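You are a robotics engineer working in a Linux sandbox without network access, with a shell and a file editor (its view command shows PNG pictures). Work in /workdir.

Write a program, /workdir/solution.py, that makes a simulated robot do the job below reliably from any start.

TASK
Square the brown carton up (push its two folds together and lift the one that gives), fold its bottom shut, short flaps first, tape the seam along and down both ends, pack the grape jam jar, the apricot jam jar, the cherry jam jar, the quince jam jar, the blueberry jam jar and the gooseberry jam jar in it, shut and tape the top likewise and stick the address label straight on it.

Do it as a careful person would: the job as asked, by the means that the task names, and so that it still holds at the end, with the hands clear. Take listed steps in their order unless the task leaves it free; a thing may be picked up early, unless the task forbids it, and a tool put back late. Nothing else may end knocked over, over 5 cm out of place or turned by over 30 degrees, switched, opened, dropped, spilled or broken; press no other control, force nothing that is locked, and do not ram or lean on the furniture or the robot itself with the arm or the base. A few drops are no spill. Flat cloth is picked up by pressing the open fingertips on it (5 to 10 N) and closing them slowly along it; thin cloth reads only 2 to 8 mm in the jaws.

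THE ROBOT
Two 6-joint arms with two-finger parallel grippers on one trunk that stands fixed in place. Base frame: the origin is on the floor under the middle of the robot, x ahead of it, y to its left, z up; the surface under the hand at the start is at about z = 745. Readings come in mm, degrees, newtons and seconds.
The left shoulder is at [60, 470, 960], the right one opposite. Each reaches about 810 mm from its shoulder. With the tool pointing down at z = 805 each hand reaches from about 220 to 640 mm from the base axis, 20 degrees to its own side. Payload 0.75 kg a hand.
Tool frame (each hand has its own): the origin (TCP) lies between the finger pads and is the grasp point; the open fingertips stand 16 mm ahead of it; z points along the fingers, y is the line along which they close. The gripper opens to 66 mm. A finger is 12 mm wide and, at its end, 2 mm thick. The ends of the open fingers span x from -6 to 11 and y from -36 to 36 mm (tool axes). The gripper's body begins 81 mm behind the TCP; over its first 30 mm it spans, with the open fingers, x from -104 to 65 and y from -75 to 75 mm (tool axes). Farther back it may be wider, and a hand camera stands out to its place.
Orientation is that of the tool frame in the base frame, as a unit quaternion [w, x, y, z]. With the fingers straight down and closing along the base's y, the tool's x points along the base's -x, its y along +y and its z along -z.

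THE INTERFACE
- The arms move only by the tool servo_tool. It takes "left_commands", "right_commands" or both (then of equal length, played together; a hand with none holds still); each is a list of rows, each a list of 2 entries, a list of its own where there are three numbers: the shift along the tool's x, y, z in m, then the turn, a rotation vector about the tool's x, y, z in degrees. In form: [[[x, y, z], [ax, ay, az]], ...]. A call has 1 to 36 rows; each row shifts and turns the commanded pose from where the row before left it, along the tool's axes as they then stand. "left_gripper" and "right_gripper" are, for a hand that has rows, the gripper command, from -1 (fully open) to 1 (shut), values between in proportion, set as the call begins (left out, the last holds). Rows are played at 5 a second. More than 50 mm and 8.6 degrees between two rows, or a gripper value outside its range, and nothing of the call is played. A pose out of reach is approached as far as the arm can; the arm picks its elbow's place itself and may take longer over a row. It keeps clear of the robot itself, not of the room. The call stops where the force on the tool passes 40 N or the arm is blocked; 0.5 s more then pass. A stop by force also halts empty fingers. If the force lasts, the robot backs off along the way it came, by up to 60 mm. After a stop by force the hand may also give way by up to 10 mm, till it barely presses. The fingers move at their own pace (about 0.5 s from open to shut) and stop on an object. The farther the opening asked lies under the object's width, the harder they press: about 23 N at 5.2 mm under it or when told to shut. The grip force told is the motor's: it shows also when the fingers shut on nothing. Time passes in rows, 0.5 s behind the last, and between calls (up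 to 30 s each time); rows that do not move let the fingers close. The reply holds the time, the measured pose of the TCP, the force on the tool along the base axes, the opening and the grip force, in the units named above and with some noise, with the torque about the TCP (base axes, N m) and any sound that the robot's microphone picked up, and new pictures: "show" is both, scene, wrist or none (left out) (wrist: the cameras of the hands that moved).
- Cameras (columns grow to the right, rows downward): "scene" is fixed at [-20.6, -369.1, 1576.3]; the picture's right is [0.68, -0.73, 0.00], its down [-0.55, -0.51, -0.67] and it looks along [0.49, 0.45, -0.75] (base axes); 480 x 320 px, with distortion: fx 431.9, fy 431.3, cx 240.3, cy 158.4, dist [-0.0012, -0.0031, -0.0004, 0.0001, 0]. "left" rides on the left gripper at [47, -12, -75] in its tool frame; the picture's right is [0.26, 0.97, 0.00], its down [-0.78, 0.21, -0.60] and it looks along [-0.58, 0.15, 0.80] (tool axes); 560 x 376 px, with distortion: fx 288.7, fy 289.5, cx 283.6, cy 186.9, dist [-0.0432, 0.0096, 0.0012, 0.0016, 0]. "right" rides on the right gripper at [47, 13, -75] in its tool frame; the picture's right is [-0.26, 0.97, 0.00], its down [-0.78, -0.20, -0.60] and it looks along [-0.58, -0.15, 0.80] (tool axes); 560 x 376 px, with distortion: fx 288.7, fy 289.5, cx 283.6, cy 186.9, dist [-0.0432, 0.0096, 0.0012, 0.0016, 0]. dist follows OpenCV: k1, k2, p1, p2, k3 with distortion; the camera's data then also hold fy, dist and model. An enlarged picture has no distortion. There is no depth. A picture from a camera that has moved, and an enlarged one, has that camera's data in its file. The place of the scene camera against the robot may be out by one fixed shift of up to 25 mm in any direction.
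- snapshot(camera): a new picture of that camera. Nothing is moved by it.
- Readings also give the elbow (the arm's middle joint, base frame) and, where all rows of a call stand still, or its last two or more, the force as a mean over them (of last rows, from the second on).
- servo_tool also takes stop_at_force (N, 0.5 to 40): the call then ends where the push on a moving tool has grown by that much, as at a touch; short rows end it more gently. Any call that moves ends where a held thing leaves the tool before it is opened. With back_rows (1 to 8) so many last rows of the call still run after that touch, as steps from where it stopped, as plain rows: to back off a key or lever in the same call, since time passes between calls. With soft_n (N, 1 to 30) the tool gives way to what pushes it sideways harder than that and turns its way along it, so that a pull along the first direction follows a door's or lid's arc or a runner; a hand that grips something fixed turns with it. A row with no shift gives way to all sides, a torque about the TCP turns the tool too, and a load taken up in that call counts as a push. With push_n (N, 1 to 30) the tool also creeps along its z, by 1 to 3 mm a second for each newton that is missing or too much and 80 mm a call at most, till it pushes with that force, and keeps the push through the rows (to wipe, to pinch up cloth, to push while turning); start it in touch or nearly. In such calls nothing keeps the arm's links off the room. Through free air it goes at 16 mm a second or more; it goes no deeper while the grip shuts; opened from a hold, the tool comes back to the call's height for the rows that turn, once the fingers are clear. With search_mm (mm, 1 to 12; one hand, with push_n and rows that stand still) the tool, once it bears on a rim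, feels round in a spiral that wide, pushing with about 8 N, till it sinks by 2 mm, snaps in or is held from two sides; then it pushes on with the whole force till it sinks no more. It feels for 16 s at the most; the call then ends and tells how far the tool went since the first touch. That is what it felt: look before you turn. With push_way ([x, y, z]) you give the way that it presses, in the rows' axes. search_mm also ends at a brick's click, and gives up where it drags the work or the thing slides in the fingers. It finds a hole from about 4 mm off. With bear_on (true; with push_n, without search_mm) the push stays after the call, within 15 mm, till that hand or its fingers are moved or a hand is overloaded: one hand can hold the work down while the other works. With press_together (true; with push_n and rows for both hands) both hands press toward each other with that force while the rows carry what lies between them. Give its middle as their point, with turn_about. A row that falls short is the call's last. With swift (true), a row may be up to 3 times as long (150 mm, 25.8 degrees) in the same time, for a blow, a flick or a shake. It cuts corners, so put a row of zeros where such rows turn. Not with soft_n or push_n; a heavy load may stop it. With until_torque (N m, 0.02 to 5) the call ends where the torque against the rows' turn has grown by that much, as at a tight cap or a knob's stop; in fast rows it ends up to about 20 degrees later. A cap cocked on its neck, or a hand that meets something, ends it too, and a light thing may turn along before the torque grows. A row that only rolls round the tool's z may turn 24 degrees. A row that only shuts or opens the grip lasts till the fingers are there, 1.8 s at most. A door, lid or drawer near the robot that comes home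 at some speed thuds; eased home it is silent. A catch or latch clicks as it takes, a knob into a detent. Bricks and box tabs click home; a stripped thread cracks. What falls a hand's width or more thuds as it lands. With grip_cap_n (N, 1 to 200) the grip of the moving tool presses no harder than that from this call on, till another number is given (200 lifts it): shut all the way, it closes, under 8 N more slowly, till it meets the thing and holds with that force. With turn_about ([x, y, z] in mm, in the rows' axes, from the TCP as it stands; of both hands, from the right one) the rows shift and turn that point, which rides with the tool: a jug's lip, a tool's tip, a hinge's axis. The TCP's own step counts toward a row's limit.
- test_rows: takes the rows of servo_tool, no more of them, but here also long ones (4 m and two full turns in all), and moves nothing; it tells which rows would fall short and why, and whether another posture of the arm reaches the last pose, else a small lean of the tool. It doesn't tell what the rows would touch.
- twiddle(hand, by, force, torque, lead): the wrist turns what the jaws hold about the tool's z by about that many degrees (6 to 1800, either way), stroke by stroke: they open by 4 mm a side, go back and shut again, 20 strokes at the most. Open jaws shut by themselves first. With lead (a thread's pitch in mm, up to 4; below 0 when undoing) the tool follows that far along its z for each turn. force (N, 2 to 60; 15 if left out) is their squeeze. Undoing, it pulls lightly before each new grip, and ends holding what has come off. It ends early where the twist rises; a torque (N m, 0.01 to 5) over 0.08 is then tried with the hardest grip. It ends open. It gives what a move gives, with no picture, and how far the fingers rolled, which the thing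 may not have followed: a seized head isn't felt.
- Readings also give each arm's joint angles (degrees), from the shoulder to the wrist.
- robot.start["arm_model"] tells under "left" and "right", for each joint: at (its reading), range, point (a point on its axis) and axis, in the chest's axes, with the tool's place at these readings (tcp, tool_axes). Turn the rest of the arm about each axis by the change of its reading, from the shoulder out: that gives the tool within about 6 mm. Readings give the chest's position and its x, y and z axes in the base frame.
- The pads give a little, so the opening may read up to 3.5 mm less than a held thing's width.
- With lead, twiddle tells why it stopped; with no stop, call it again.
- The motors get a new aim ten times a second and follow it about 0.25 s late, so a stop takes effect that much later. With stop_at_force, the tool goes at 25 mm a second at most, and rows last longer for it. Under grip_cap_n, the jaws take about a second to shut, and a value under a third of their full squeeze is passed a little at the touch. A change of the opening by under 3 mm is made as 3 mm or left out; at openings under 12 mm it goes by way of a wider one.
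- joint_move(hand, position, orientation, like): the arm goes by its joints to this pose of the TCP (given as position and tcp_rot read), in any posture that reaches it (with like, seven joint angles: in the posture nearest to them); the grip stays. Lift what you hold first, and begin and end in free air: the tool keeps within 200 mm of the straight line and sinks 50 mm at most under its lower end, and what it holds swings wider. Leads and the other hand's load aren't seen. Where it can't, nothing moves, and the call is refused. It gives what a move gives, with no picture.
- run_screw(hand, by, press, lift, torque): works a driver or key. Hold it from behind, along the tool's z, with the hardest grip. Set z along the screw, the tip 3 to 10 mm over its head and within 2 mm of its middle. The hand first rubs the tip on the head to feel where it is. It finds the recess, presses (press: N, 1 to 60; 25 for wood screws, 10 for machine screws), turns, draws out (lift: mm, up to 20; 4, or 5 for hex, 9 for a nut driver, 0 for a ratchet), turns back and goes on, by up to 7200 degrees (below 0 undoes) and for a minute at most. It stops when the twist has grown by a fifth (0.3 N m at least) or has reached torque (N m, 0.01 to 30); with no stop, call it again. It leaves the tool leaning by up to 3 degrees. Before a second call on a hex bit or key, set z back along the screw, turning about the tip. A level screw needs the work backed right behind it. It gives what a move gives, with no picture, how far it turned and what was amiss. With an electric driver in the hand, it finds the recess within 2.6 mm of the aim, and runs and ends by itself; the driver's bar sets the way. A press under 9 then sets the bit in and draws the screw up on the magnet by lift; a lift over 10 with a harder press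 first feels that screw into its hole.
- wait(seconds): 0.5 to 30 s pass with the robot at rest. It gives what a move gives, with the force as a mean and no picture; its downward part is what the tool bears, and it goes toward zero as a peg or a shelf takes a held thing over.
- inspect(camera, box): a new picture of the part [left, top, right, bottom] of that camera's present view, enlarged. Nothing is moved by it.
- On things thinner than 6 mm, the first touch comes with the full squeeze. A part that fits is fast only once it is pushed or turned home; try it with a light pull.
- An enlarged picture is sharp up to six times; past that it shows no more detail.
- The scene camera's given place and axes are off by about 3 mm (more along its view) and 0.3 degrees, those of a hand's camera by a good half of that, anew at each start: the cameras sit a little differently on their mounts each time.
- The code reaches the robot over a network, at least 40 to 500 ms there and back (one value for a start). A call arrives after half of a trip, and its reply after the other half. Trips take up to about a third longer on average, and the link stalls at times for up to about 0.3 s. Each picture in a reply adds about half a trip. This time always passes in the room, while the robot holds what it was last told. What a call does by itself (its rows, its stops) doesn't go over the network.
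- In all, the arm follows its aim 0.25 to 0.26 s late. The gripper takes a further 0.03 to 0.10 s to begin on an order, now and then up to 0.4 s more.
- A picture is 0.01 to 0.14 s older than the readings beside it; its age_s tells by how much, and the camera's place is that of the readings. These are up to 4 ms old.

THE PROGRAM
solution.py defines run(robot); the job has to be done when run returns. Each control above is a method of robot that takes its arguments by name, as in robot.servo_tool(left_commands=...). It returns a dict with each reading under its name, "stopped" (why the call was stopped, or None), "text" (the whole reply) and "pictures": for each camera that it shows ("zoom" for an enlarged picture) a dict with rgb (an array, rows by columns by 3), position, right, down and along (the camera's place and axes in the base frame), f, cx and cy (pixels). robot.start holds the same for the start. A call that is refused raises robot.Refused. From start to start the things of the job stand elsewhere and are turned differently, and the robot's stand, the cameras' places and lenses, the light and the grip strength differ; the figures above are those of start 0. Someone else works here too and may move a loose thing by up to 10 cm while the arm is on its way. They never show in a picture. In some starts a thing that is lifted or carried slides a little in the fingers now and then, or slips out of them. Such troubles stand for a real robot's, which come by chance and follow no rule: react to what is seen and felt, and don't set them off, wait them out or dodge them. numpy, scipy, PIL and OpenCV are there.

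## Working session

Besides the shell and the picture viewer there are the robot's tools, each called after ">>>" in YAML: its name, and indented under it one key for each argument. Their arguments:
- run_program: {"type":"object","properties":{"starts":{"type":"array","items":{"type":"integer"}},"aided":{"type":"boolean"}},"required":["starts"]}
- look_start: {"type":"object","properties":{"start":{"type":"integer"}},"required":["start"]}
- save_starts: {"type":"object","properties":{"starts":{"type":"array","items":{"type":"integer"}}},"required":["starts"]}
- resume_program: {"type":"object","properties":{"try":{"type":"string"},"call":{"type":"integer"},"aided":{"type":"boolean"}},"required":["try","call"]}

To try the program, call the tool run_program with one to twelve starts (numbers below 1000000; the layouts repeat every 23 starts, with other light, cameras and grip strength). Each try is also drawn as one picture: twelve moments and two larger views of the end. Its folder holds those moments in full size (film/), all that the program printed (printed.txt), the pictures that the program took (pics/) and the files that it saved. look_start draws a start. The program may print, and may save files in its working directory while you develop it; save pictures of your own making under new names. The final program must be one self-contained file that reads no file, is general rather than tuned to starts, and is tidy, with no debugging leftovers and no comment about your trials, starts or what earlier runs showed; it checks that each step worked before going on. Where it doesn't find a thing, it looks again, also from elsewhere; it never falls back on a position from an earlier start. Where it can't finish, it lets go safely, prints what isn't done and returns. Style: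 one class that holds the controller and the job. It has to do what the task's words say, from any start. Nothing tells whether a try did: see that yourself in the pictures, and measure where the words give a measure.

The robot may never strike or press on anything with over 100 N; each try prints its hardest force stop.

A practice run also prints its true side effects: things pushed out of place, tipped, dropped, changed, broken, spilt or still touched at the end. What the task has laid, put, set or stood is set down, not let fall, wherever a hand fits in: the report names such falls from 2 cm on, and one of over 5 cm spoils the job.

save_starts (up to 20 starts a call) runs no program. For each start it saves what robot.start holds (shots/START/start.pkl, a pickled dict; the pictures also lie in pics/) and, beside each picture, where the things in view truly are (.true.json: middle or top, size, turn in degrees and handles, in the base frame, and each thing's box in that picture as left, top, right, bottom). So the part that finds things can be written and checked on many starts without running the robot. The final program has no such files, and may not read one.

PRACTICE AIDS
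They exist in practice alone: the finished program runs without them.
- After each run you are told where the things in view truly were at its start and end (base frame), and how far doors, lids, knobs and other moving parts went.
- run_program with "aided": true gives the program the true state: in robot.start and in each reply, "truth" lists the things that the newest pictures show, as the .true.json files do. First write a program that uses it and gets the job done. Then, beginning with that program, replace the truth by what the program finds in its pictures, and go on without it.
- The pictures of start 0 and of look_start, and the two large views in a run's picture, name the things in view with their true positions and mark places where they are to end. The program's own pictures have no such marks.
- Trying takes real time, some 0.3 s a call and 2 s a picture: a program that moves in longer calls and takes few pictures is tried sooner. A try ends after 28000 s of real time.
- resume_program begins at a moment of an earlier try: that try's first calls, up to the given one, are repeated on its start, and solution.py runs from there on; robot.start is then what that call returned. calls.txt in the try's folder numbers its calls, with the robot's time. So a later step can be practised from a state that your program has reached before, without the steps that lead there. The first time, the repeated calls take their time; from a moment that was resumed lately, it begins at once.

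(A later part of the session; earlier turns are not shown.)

```bash
cd /workdir && ls && wc -l *.py
```

```text
__pycache__
ana.py
bot.py
cal.pkl
cal1.py
cal2.py
cal3.py
cal4.py
cal5.py
cal6.py
cal7.py
core.py
dev.py
dry.py
e1.py
e10.py
e11.py
e12.py
e13.py
e14.py
e15.py
e16.py
e17.py
e18.py
e19.py
e2.py
e20.py
e21.py
e22.py
e23.py
e24.py
e3.py
e4.py
e5.py
e6.py
e7.py
e8.py
e9.py
fitk.py
gun.py
kin.py
lay.py
mk.sh
mont.py
mosaic.py
pics
runs
savecal.py
shots
show.sh
sk.py
solution.py
start0
t1.py
t2.py
t3.py
t4.py
t5.py
v
    27 ana.py
   110 bot.py
    47 cal1.py
    24 cal2.py
    46 cal3.py
    43 cal4.py
    25 cal5.py
    17 cal6.py
    25 cal7.py
   565 core.py
   115 dev.py
    29 dry.py
    22 e1.py
    12 e10.py
    34 e11.py
    25 e12.py
    25 e13.py
    18 e14.py
    16 e15.py
    12 e16.py
    20 e17.py
    17 e18.py
    29 e19.py
    25 e2.py
    27 e20.py
    16 e21.py
    17 e22.py
    28 e23.py
    26 e24.py
     3 e3.py
    22 e4.py
    28 e5.py
    12 e6.py
     6 e7.py
    23 e8.py
     8 e9.py
    27 fitk.py
     8 gun.py
    45 kin.py
    22 lay.py
    16 mont.py
    23 mosaic.py
     5 savecal.py
   116 sk.py
   822 solution.py
    17 t1.py
    11 t2.py
    26 t3.py
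     9 t4.py
     9 t5.py
  2700 total
```

```bash
cd /workdir && cat core.py
```

```text
"""Set up a flat carton, pack six jam jars in it, tape it shut and label it."""
import itertools

import cv2
import numpy as np
from scipy.optimize import least_squares
from scipy.spatial.transform import Rotation

HANDS = ("left", "right")
EX, EY, EZ = np.eye(3)
TABLE = 745.0

# The arm: its six joints leave out the third reading, which never moves.
SIDE = {"left": -1, "right": 1}
SHOULDER = {"left": np.array([60, 470, 960.0]), "right": np.array([60, -470, 960.0])}
LIMITS = np.array([[-175, 175], [-104, 70], [2, 178], [-175, 175], [-105, 126], [-175, 175.0]])
UPPER_ARM, FOREARM, HAND, ELBOW_BEND = 305.94, 300.0, 199.7, 11.31
FRICTION = np.array([0.27, 0.62, 0.45, 0.1, 0.13, 0.3])
SOFTNESS = np.array([0.65, 0.17, 0.145, 0.51, 0.41, 1.0])
LEVERS = np.array([8, 8, 6, 3, 3.5, 0.8])
TIP = np.array([3, 0, 16.0])
NO_LOAD = 0.0, np.zeros(3)

# The carton's half sizes outside, and its board.
LONG, SHORT, HIGH, BOARD = 103.5, 73.5, 48.5, 3.5


def vec(*a):
    return np.array(a, float)


def unit(v):
    return np.asarray(v, float) / np.linalg.norm(v)


def rot(axis, degrees):
    return cv2.Rodrigues(np.asarray(axis, float) * np.radians(degrees))[0]


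def rotvec(R):
    return Rotation.from_matrix(R).as_rotvec(degrees=True)


def cos(degrees):
    return np.cos(np.radians(degrees))


def sin(degrees):
    return np.sin(np.radians(degrees))


def wrap(degrees):
    return (degrees + 180) % 360 - 180


def frame(z, x=None, y=None):
    """Axes with the given z, and x or y as near as may be to the one given."""
    z = unit(z)
    if x is None:
        x = np.cross(y, z)
    x = unit(x - z * (z @ x))
    return np.c_[x, np.cross(z, x), z]


def down(yaw=0.0, pitch=0.0, roll=0.0):
    """Tool axes with the fingers down; a negative pitch leans them toward the yaw's way."""
    return rot(EZ, yaw) @ rot(EY, pitch) @ rot(EX, roll) @ np.diag([-1.0, 1, -1])


def chain(hand, q):
    """Elbow, wrist, tool axes and joint axes at these joint angles."""
    s = SIDE[hand]
    R1 = rot(EZ, s * q[0])
    R3 = R1 @ rot(EY, q[1] + q[2])
    R4 = R3 @ rot(EZ, s * q[3])
    R = R4 @ rot(EY, q[4]) @ rot(EZ, s * q[5])
    elbow = SHOULDER[hand] + R1 @ rot(EY, q[1] + ELBOW_BEND) @ EZ * UPPER_ARM
    axes = np.array([s * EZ, R1[:, 1], R1[:, 1], s * R3[:, 2], R4[:, 1], s * R[:, 2]])
    return elbow, elbow + R3[:, 2] * FOREARM, R, axes


def fk(hand, q):
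    _, wrist, R, _ = chain(hand, q)
    return wrist + R[:, 2] * HAND, R


def ik(hand, p, R, near=None, flip=0):
    """Joint angles for a pose: those nearest to `near`, else with the given wrist flip."""
    s = SIDE[hand]
    w = p - R[:, 2] * HAND - SHOULDER[hand]
    d = np.linalg.norm(w)
    if not 60 < d < UPPER_ARM + FOREARM - 1:
        return None
    q1 = np.degrees(np.arctan2(w[1], w[0]))
    lift = np.degrees(np.arccos((UPPER_ARM**2 + d * d - FOREARM**2) / (2 * UPPER_ARM * d)))
    bend = np.degrees(np.arccos((UPPER_ARM**2 + FOREARM**2 - d * d) / (2 * UPPER_ARM * FOREARM)))
    q2 = np.degrees(np.arctan2(np.hypot(w[0], w[1]), w[2])) - lift - ELBOW_BEND
    q3 = 180 - bend + ELBOW_BEND
    M = (rot(EZ, q1) @ rot(EY, q2 + q3)).T @ R
    q4, q6 = np.degrees([np.arctan2(M[1, 2], M[0, 2]), np.arctan2(M[2, 1], -M[2, 0])])
    q5 = np.degrees(np.arccos(np.clip(M[2, 2], -1, 1)))
    both = [vec(s * q1, q2, q3, s * q4, q5, s * q6),
            vec(s * q1, q2, q3, s * wrap(q4 + 180), -q5, s * wrap(q6 + 180))]
    if near is None:
        return both[flip]
    return min((near + wrap(q - near) for q in both), key=lambda q: abs(q - near).sum())


def margin(q):
    """Degrees left to the nearest joint limit."""
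    return -999.0 if q is None else min((q - LIMITS[:, 0]).min(), (LIMITS[:, 1] - q).min())


def sag(hand, q, load, push):
    """Degrees by which each joint gives way to gravity and to the tool's push.

    The load is a mass and its place in the tool; the push is a force in the base frame and its place in the tool.
    """
    elbow, wrist, R, axes = chain(hand, q)
    shoulder, weight = SHOULDER[hand], -9.81 * EZ
    forces = [((shoulder + elbow) / 2, 0.3 * weight), ((elbow + wrist) / 2, 0.6 * weight),
              (wrist + R @ vec(-12, 0, 70), weight), (wrist + R @ (load[1] + HAND * EZ), load[0] * weight),
              (wrist + R @ (push[3:] + HAND * EZ), -push[:3])]
    places, forces = np.array(forces).transpose(1, 0, 2)
    pivots = zip([shoulder] * 2 + [elbow] + [wrist] * 3, (0, 0, 1, 2, 2, 2), axes)
    return SOFTNESS * [np.cross(places[k:] - pivot, forces[k:]).sum(0) @ axis for pivot, k, axis in pivots] / 1000


def carton_boxes(middle, axes, bottom=70.0, top=70.0):
    """The carton with its flaps standing out by so much; its x is the long way and its z goes to the top."""
    return [block((-LONG, -SHORT, -HIGH - bottom), (LONG, SHORT, HIGH + top), middle, axes)]


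def block(low, high, place=(0, 0, 0), axes=np.eye(3)):
    """A box from corner to corner in the given frame, as its middle, axes and half sizes."""
    low, high = vec(*low), vec(*high)
    return place + axes @ (low + high) / 2, axes, abs(high - low) / 2


def skin(box, spacing=15.0):
    """Points all over the faces of a box."""
    middle, axes, half = box
    grid = np.stack(np.meshgrid(*[np.linspace(-1, 1, 2 + int(2 * h / spacing)) for h in half]), -1).reshape(-1, 3)
    return middle + (grid[abs(grid).max(1) == 1] * half) @ axes.T


def gaps(points, boxes):
    """Each point's distance from the nearest box; negative inside one."""
    out = np.full(len(points), 999.0)
    for middle, axes, half in boxes:
        d = abs((points - middle) @ axes) - half
        out = np.minimum(out, np.sqrt((np.maximum(d, 0) ** 2).sum(1)) + np.minimum(d.max(1), 0))
    return out


# The gripper's body in the tool frame: rail, hand camera, depth camera and motor.
BODY = [block((-22, -75, -108), (22, 75, -81)), block((20, -28, -104), (65, 28, -76)),
        block((-104, -23, -147), (-40, 23, -103)), block((-42, -32, -200), (28, 32, -108))]
BODY_SKIN = np.concatenate([skin(box, 22) for box in BODY])
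PLATFORM = block((-300, -700, 770), (188, 700, 845))


def finger_skin(width, start=0.0):
    """Points on the edges of both tapered fingers, from `start` mm behind their tips."""
    t = np.linspace(start, 90, 7)
    x, inner, outer = np.minimum(6 + 0.33 * t, 30), 0.09 * t, np.minimum(2 + 0.42 * t, 24)
    return np.concatenate([np.c_[TIP[0] + a * x, b * (width / 2 + y), TIP[2] - t]
                           for a in (-1, 1) for b in (-1, 1) for y in (inner, outer)])


def arm_shape(hand, q, width=66.0, start=0.0):
    """Points and radii that cover the gripper and the forearm."""
    elbow, wrist, R, _ = chain(hand, q)
    tool = wrist + (np.r_[BODY_SKIN, finger_skin(width, start)] + HAND * EZ) @ R.T
    links = np.linspace(wrist, elbow, 9)
    return np.r_[tool, links], np.r_[np.zeros(len(tool)), np.full(len(links), 42.0)]


def clearance(hand, q, boxes, width=66.0, start=0.0):
    points, radii = arm_shape(hand, q, width, start)
    return (gaps(points, boxes) - radii).min()


def follow(hand, poses, q):
    """Joint angles along the poses, going on from q; None if one is out of reach."""
    out = []
    for p, R in poses:
        q = ik(hand, p, R, q)
        if q is None:
            return None
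        out.append(q)
    return np.array(out)


def ease(hand, poses, boxes=(), width=66.0, start=0.0, q=None):
    """How well a path suits the arm (below 0: not at all), and its joint angles in the best posture."""
    best = -999.0, None
    for first in [q] if q is not None else [ik(hand, *poses[0], flip=f) for f in (0, 1)]:
        angles = None if first is None else follow(hand, poses, first)
        if angles is not None:
            value = min(2 * ((angles - LIMITS[:, 0]).min() - 6), 2 * ((LIMITS[:, 1] - angles).min() - 6),
                        2 * (abs(angles[:, 4]).min() - 10), 2 * (angles[:, 2].min() - 28))
            if value > best[0]:
                best = value, angles
    if best[0] > -20 and len(boxes):
        best = min([best[0]] + [clearance(hand, q, boxes, width, start) - 4 for q in best[1]]), best[1]
    return best


def arms_apart(q):
    """Least distance between the two arms at these joint angles."""
    elbow, wrist, R, _ = chain("left", q["left"])
    p = wrist + HAND * R[:, 2]
    boxes = [(p + R @ middle, R, half) for middle, _, half in BODY]
    boxes += [block((-20, -45, -81), (20, 45, -20), p, R),
              block((-40, -40, -30), (40, 40, FOREARM), wrist, frame(elbow - wrist, x=EZ + 0.01))]
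    return clearance("right", q["right"], boxes)


def project(view, points):
    """Pixels of base-frame points in a view; points behind the camera land far outside."""
    X = (np.asarray(points, float) - view["C"]) @ view["R"]
    z = np.maximum(X[..., 2], 1e-3)
    x, y = np.clip(X[..., 0] / z, -2, 2), np.clip(X[..., 1] / z, -2, 2)
    k1, k2, p1, p2, _ = view["dist"]
    r2 = x * x + y * y
    g = 1 + k1 * r2 + k2 * r2 * r2
    return np.stack([view["cx"] + view["f"] * (x * g + 2 * p1 * x * y + p2 * (r2 + 2 * x * x)),
                     view["cy"] + view["fy"] * (y * g + p1 * (r2 + 2 * y * y) + 2 * p2 * x * y)], -1)


def sample(image, pixels, nearest=False):
    """The image's values at an array of pixels; zero outside."""
    u = np.asarray(pixels, np.float32)
    flat = u if u.ndim == 3 else u.reshape(1, -1, 2)
    out = cv2.remap(image, flat[..., 0], flat[..., 1], cv2.INTER_NEAREST if nearest else cv2.INTER_LINEAR)
    return out.reshape(u.shape[:-1] + image.shape[2:])


class Packer:
    """The controller of both arms, the camera work and the job."""

    def __init__(self, robot):
        self.robot = robot
        self.last = robot.start
        self.offset = {h: np.zeros(6) for h in HANDS}
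        self.mount = {h: np.zeros(6) for h in HANDS}
        self.trim = {h: np.zeros(6) for h in HANDS}
        self.friction = {h: FRICTION for h in HANDS}
        self.driven = {h: np.zeros(6) for h in HANDS}
        self.load = {h: NO_LOAD for h in HANDS}
        self.held = {h: () for h in HANDS}
        self.command, self.q, self.slack, self.push = {}, {}, {}, {}
        for hand in HANDS:
            self.resync(hand)

    # ------------------------------------------------------------------ arm control

    def call(self, tool, **arguments):
        reply = getattr(self.robot, tool)(**arguments)
        if "left_position" in reply:
            self.last = reply
        return reply

    def read_joints(self, hand):
        return np.delete(np.array(self.last[hand + "_joint angles"], float), 2)

    def read_pose(self, hand):
        w, x, y, z = self.last[hand + "_tcp_rot"]
        return vec(*self.last[hand + "_position"]), Rotation.from_quat([x, y, z, w]).as_matrix()

    def measured(self, hand):
        """Where the tool truly is."""
        return fk(hand, self.read_joints(hand) + self.offset[hand])

    def aim(self, hand):
        """Where the tool was last meant to be."""
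        return fk(hand, self.q[hand])

    def resync(self, hand):
        """Take the present pose as the commanded one, as the robot does after a stop."""
        self.command[hand] = self.read_pose(hand)
        self.q[hand] = self.read_joints(hand) + self.offset[hand]
        self.slack[hand], self.push[hand] = np.zeros(6), np.r_[0, 0, 0, TIP]

    def motor_pose(self, hand, q, slack):
        """The pose to command so that the soft joints come to q against gravity, friction and the push."""
        q = q - sag(hand, q, self.load[hand], self.push[hand]) + self.friction[hand] * slack + self.trim[hand]
        return fk(hand, q - self.offset[hand])

    def line(self, start, waypoints, step=30.0, turn=6.0, about=(0, 0, 0)):
        """Poses along straight legs, on which the tool point `about` moves evenly."""
        (p0, R0), poses = start, []
        for p, R in waypoints:
            R = R0 if R is None else R
            v, a, b = rotvec(R0.T @ R), p0 + R0 @ about, p + R @ about
            n = int(np.ceil(max(1, np.linalg.norm(p - p0) / step, np.linalg.norm(v) / turn)))
            for t in np.arange(1, n + 1) / n:
                Rt = R0 @ rot(v, t)
                poses.append((a + (b - a) * t - Rt @ about, Rt))
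            p0, R0 = p, R
        return poses

    def track(self, hand, poses, q):
        """Joint angles along the poses, going on from q; None if one is out of reach."""
        out = []
        for p, R in poses:
            q = ik(hand, p, R, q)
            if q is None or margin(q - self.offset[hand]) < 1.5:
                return None
            out.append(q)
        return out

    def play(self, paths, grips=None, pushes=None, rest=2, show="none", **options):
        """Move the hands through their lists of poses together, and let them come to rest.

        On the way each hand's push goes over to the one given: a force and, if not the fingertips, its place.
        """
        count = max(len(poses) for poses in paths.values())
        plans = {}
        for hand, poses in paths.items():
            angles = self.track(hand, poses, self.q[hand])
            if angles is None:
                raise RuntimeError(f"the {hand} hand can't reach its place")
            angles = [self.q[hand]] + angles
            angles += angles[-1:] * (count + rest - len(poses))
            slack, plans[hand], old = self.slack[hand], [], self.push[hand]
            new = np.r_[(pushes or {}).get(hand, old), TIP][:6]
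            for k, (before, q) in enumerate(zip(angles, angles[1:])):
                slack = np.clip(slack + (q - before) / 0.15, -1, 1)
                plans[hand].append((q, slack, old + (new - old) * min(1, (k + 1) / count)))
            self.driven[hand] = np.trunc(slack)
            if rest:
                plans[hand].append((angles[-1], np.zeros(6), new))
        total = len(plans[hand])
        for first in range(0, total, 36):
            arguments = dict(options, show=show if first + 36 >= total else "none")
            for hand, plan in plans.items():
                rows = []
                for self.q[hand], self.slack[hand], self.push[hand] in plan[first:first + 36]:
                    (p0, R0), (p, R) = self.command[hand], self.motor_pose(hand, self.q[hand], self.slack[hand])
                    rows.append([(R0.T @ (p - p0) / 1000).tolist(), rotvec(R0.T @ R).tolist()])
                    self.command[hand] = p, R
                arguments[hand + "_commands"] = rows
                if grips and hand in grips:
                    arguments[hand + "_gripper"] = float(1 - np.clip(grips[hand], 0, 66) / 33)
            reply = self.call("servo_tool", **arguments)
            short = [hand for hand in paths if f"{hand} hand out of reach" in reply["text"]]
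            if reply["stopped"] or short:
                for hand in paths if reply["stopped"] else short:
                    self.resync(hand)
                break
        return reply

    def move(self, hand, *waypoints, step=30.0, turn=6.0, about=(0, 0, 0), grip=None, **options):
        poses = self.line(self.aim(hand), waypoints, step, turn, about)
        return self.play({hand: poses}, None if grip is None else {hand: grip}, **options)

    def shift(self, hand, by, **options):
        return self.move(hand, (self.aim(hand)[0] + by, None), **options)

    def grip(self, hand, width, **options):
        self.play({hand: [self.aim(hand)] * 2}, {hand: width}, **options)
        return self.last[hand + "_gripper_width"]

    def settle(self, hand, within=0.8):
        """In free air, close up on the aim, and learn from each joint's shortfall how hard it has to be driven."""
        for _ in range(6):
            error = self.q[hand] - self.read_joints(hand) - self.offset[hand]
            way, self.driven[hand] = self.driven[hand], np.zeros(6)
            self.trim[hand] = self.trim[hand] + abs(way) * error / 2
            self.friction[hand] = np.clip(self.friction[hand] + way * error / 2, 0.3 * FRICTION, 2.5 * FRICTION)
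            if np.linalg.norm(self.measured(hand)[0] - self.aim(hand)[0]) < within:
                return
            self.slack[hand] = np.sign(error) * (abs(error) * LEVERS > within / 4)
            self.play({hand: [self.aim(hand)]})

    def swing(self, hand, q):
        """Go straight to these joint angles, by the joints."""
        self.trim[hand], self.push[hand] = np.zeros(6), np.r_[0, 0, 0, TIP]
        position, axes = self.motor_pose(hand, q, 0)
        x, y, z, w = Rotation.from_matrix(axes).as_quat().tolist()
        reply = self.call("joint_move", hand=hand, position=position.tolist(), orientation=[w, x, y, z],
                          like=np.insert(q - self.offset[hand], 2, 0).tolist())
        self.command[hand], self.q[hand] = (position, axes), q
        self.slack[hand], self.driven[hand] = np.zeros(6), np.zeros(6)
        if reply["stopped"]:
            self.resync(hand)
        return reply

    def room(self, hand, q, boxes):
        """Distance of the arm and its load from the boxes and from the other arm."""
        room = min(clearance(hand, q, boxes), arms_apart({**self.q, hand: q}))
        if len(self.held[hand]):
            p, R = fk(hand, q)
            room = min(room, gaps(p + self.held[hand] @ R.T, boxes).min())
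        return room

    def route(self, hand, goal):
        """Joint angles by way of which the arm gets to the goal through free air."""
        start, boxes = self.q[hand], self.obstacles()
        ends = [(q, self.room(hand, q, boxes)) for q in (start, goal)]

        def free(a, b):
            for q in np.linspace(a, b, 3 + int(abs(b - a).max() / 4))[1:-1]:
                need = min([30] + [room - 3 + 0.5 * abs(q - end).max() for end, room in ends])
                if self.room(hand, q, boxes) < need:
                    return False
            return True

        def exits(q):
            p, R = fk(hand, q)
            ways = [ik(hand, p + up * EZ - back * R[:, 2], R, q) for up, back in ((70, 0), (50, 50), (150, 0), (130, 80))]
            return [[]] + [[way] for way in ways if margin(way) > 6 and free(q, way)]

        random = np.random.default_rng(0)
        pairs = sorted(itertools.product(exits(start), exits(goal)), key=lambda pair: len(pair[0] + pair[1]))
        for attempt in range(len(pairs) + 400):
            out, back = pairs[attempt % len(pairs)]
            between = []
            if attempt >= len(pairs):
                share = random.random(6) if attempt % 2 else random.random()
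                q = start + (goal - start) * share + random.normal([0, -15, -10, 0, 0, 0], [15, 15, 15, 20, 20, 20])
                if margin(q) < 8 or abs(q[4]) < 12 or q[2] < 30:
                    continue
                between = [q]
            legs = (out or [start]) + between + (back or [goal])
            if all(free(a, b) for a, b in zip(legs, legs[1:])):
                return out + between + back + [goal]
        raise RuntimeError(f"the {hand} arm finds no free way")

    def travel(self, hand, goal):
        for q in self.route(hand, goal):
            self.swing(hand, q)

    def go(self, hand, *poses):
        """Travel to the first pose, in the posture that suits all of them best."""
        value, angles = ease(hand, self.line(poses[0], poses))
        if value < -10:
            raise RuntimeError(f"the {hand} hand can't reach its place")
        self.travel(hand, angles[0])

    # ------------------------------------------------------------------ cameras

    def view(self, picture, hand=None):
        """A picture with its camera's data; a hand's camera is put where it truly is."""
        axes = np.array([picture["right"], picture["down"], picture["along"]], float).T
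        view = {"rgb": picture["rgb"], "hand": hand, "f": picture["f"], "fy": picture.get("fy", picture["f"]),
                "cx": picture["cx"], "cy": picture["cy"], "dist": picture.get("dist", (0,) * 5),
                "C": vec(*picture["position"]), "R": Rotation.from_matrix(axes).as_matrix()}
        if hand:
            p, R = self.read_pose(hand)
            view["q"] = ik(hand, p, R, self.read_joints(hand))
            view["in_tool"] = (view["C"] - p) @ R, R.T @ view["R"]
            view["clear"] = self.clear_of_fingers(view["rgb"])
            view["C"], view["R"] = self.camera_pose(view, self.offset[hand], self.mount[hand])
        return view

    def camera_pose(self, view, offset, mount):
        p, R = fk(view["hand"], view["q"] + offset)
        place, axes = view["in_tool"]
        return p + R @ (place + mount[:3]), R @ rot(mount[3:], 1) @ axes

    def clear_of_fingers(self, rgb):
        """Mask of a hand's picture without the large black shapes at its lower rim."""
        level = cv2.GaussianBlur(rgb.max(2), (0, 0), 1.5)
        dark = (level < 0.27 * np.percentile(level, 85)).astype(np.uint8)
        dark = cv2.morphologyEx(dark, cv2.MORPH_OPEN, np.ones((5, 5)))
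        _, parts = cv2.connectedComponents(dark)
        rim = np.r_[parts[-1], parts[110:, 0], parts[110:, -1]]
        fingers = np.isin(parts, rim[rim > 0]).astype(np.uint8)
        return cv2.erode(1 - fingers, np.ones((7, 7)), borderValue=0)

    # ------------------------------------------------------------------ survey and calibration

    def survey(self):
        """Pictures of the whole table from both hands, in varied postures."""
        stations = [(330, 440, 1090, 0, 0), (470, 480, 1090, -45, 8), (400, 400, 1100, -100, 5),
                    (300, 330, 1060, -10, -12), (400, 260, 1080, 35, 12), (330, 190, 1050, 95, 0),
                    (370, 170, 1010, 125, 12), (300, 230, 1090, 60, -10)]
        views = [self.view(self.robot.start["pictures"][h], h) for h in HANDS]
        for k, (x, y, z, yaw, pitch) in enumerate(stations):
            paths = {}
            for hand, s in SIDE.items():
                pose = vec(x, -s * y, z), down(s * yaw, pitch)
                paths[hand] = self.line(self.aim(hand), [pose], 36, 6.5)
            reply = self.play(paths, {h: 66 for h in HANDS}, show="wrist")
            views += [self.view(reply["pictures"][h], h) for h in HANDS]
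        return views

    def table_features(self, view):
        """SIFT features of the view laid flat on the table: places, rays and descriptors."""
        cell, height = 1.25, TABLE + 5
        x, y = np.meshgrid(np.arange(170, 900, cell), np.arange(-750, 750, cell))
        plane = np.stack([x, y, np.full_like(x, height)], -1)
        pixels = project(view, plane)
        flat = sample(cv2.cvtColor(view["rgb"], cv2.COLOR_RGB2GRAY), pixels)
        mask = sample(cv2.erode(view["clear"], np.ones((7, 7))), pixels, nearest=True)
        mask[np.linalg.norm(plane - view["C"], axis=-1) > 2.0 * (view["C"][2] - TABLE)] = 0
        sift = cv2.SIFT_create(contrastThreshold=0.01, edgeThreshold=12)
        keys = {(round(k.pt[0]), round(k.pt[1])): k for k in sift.detect(flat, mask) if k.size > 3}
        for key in keys.values():
            key.angle = 0
        keys, descriptors = sift.compute(flat, list(keys.values()))
        if len(keys) < 10:
            return None
        places = np.array([[170 + k.pt[0] * cell, -750 + k.pt[1] * cell, height] for k in keys])
        return places, (places - view["C"]) @ view["R"], np.sqrt(descriptors / descriptors.sum(1, keepdims=True))

    def match_features(self, one, other):
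        distance = np.sqrt(np.maximum(2 - 2 * one[2] @ other[2].T, 0))
        distance[np.linalg.norm(one[0][:, None] - other[0], axis=2) > 95] = 2
        best, two = distance.argmin(1), np.partition(distance, 1, axis=1)
        mutual = distance.argmin(0)[best] == np.arange(len(best))
        i = np.flatnonzero(mutual & (two[:, 0] < np.minimum(0.85 * two[:, 1], 0.55)))
        if len(i) >= 10:
            _, inliers = cv2.findHomography(one[0][i, :2], other[0][best[i], :2], cv2.RANSAC, 2.5)
            if inliers is not None and inliers.sum() >= 10:
                i = i[inliers[:, 0] > 0][:80]
                return one[1][i], other[1][best[i]]
        return None

    def calibrate(self, views):
        """Find the joints' zero errors and the cameras' seats that make all views agree on the table."""
        features = [self.table_features(v) for v in views]
        pairs, rays = [], []
        for a in range(len(views)):
            for b in range(a):
                found = features[a] and features[b] and self.match_features(features[a], features[b])
                if found:
                    pairs += [(a, b)] * len(found[0])
                    rays.append(np.stack(found, 1))
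        if len(pairs) < 200:
            return False
        pairs, rays = np.array(pairs), np.concatenate(rays)
        spread = np.tile([1.5, 0.4, 0.4, 3, 3, 3, 1.7, 1.7, 1.7, 0.17, 0.17, 0.17], 2)

        def misfit(x):
            x = dict(zip(HANDS, x.reshape(2, 2, 6)))
            C, R = (np.array(a)[pairs] for a in zip(*[self.camera_pose(v, *x[v["hand"]]) for v in views]))
            ways = np.einsum("nkij,nkj->nki", R, rays)
            ways /= -ways[..., 2:]
            gap, parallax = (a[:, 0, :2] - a[:, 1, :2] for a in (C + ways * (C[..., 2:] - TABLE), ways))
            size = np.linalg.norm(parallax, axis=1) + 1e-6
            across = (gap[:, 0] * parallax[:, 1] - gap[:, 1] * parallax[:, 0]) / size
            along = (gap * parallax).sum(1) / size
            on_carton = along - 11.5 * size
            return np.r_[across, np.where(abs(on_carton) < 0.5 * abs(along), on_carton, along)]

        x = np.ravel([(self.offset[h], self.mount[h]) for h in HANDS])
        for scale in (30, 15, 8, 4, 2, 1.5, 1, 1, 0.8, 0.8, 0.8, 0.8):
            r = misfit(x)
            J = np.array([misfit(x + d) - r for d in np.eye(24) * 1e-3]).T.clip(-0.05, 0.05) / 1e-3
            weight = 0.1 / (scale**2 + r * r)
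            x = x - np.linalg.solve(J.T @ (J * weight[:, None]) + np.diag(spread**-2), J.T @ (weight * r) + x / spread**2)
        for hand, (offset, mount) in zip(HANDS, x.reshape(2, 2, 6)):
            self.q[hand] = self.q[hand] + offset - self.offset[hand]
            self.offset[hand], self.mount[hand] = offset, mount
        for view in views:
            view["C"], view["R"] = self.camera_pose(view, self.offset[view["hand"]], self.mount[view["hand"]])
        self.note("calibrated", len(pairs), np.median(abs(misfit(x))), x.reshape(2, 12).round(2).tolist())
        return np.median(abs(misfit(x))) < 1.2

    def note(self, *words):
        pass
```

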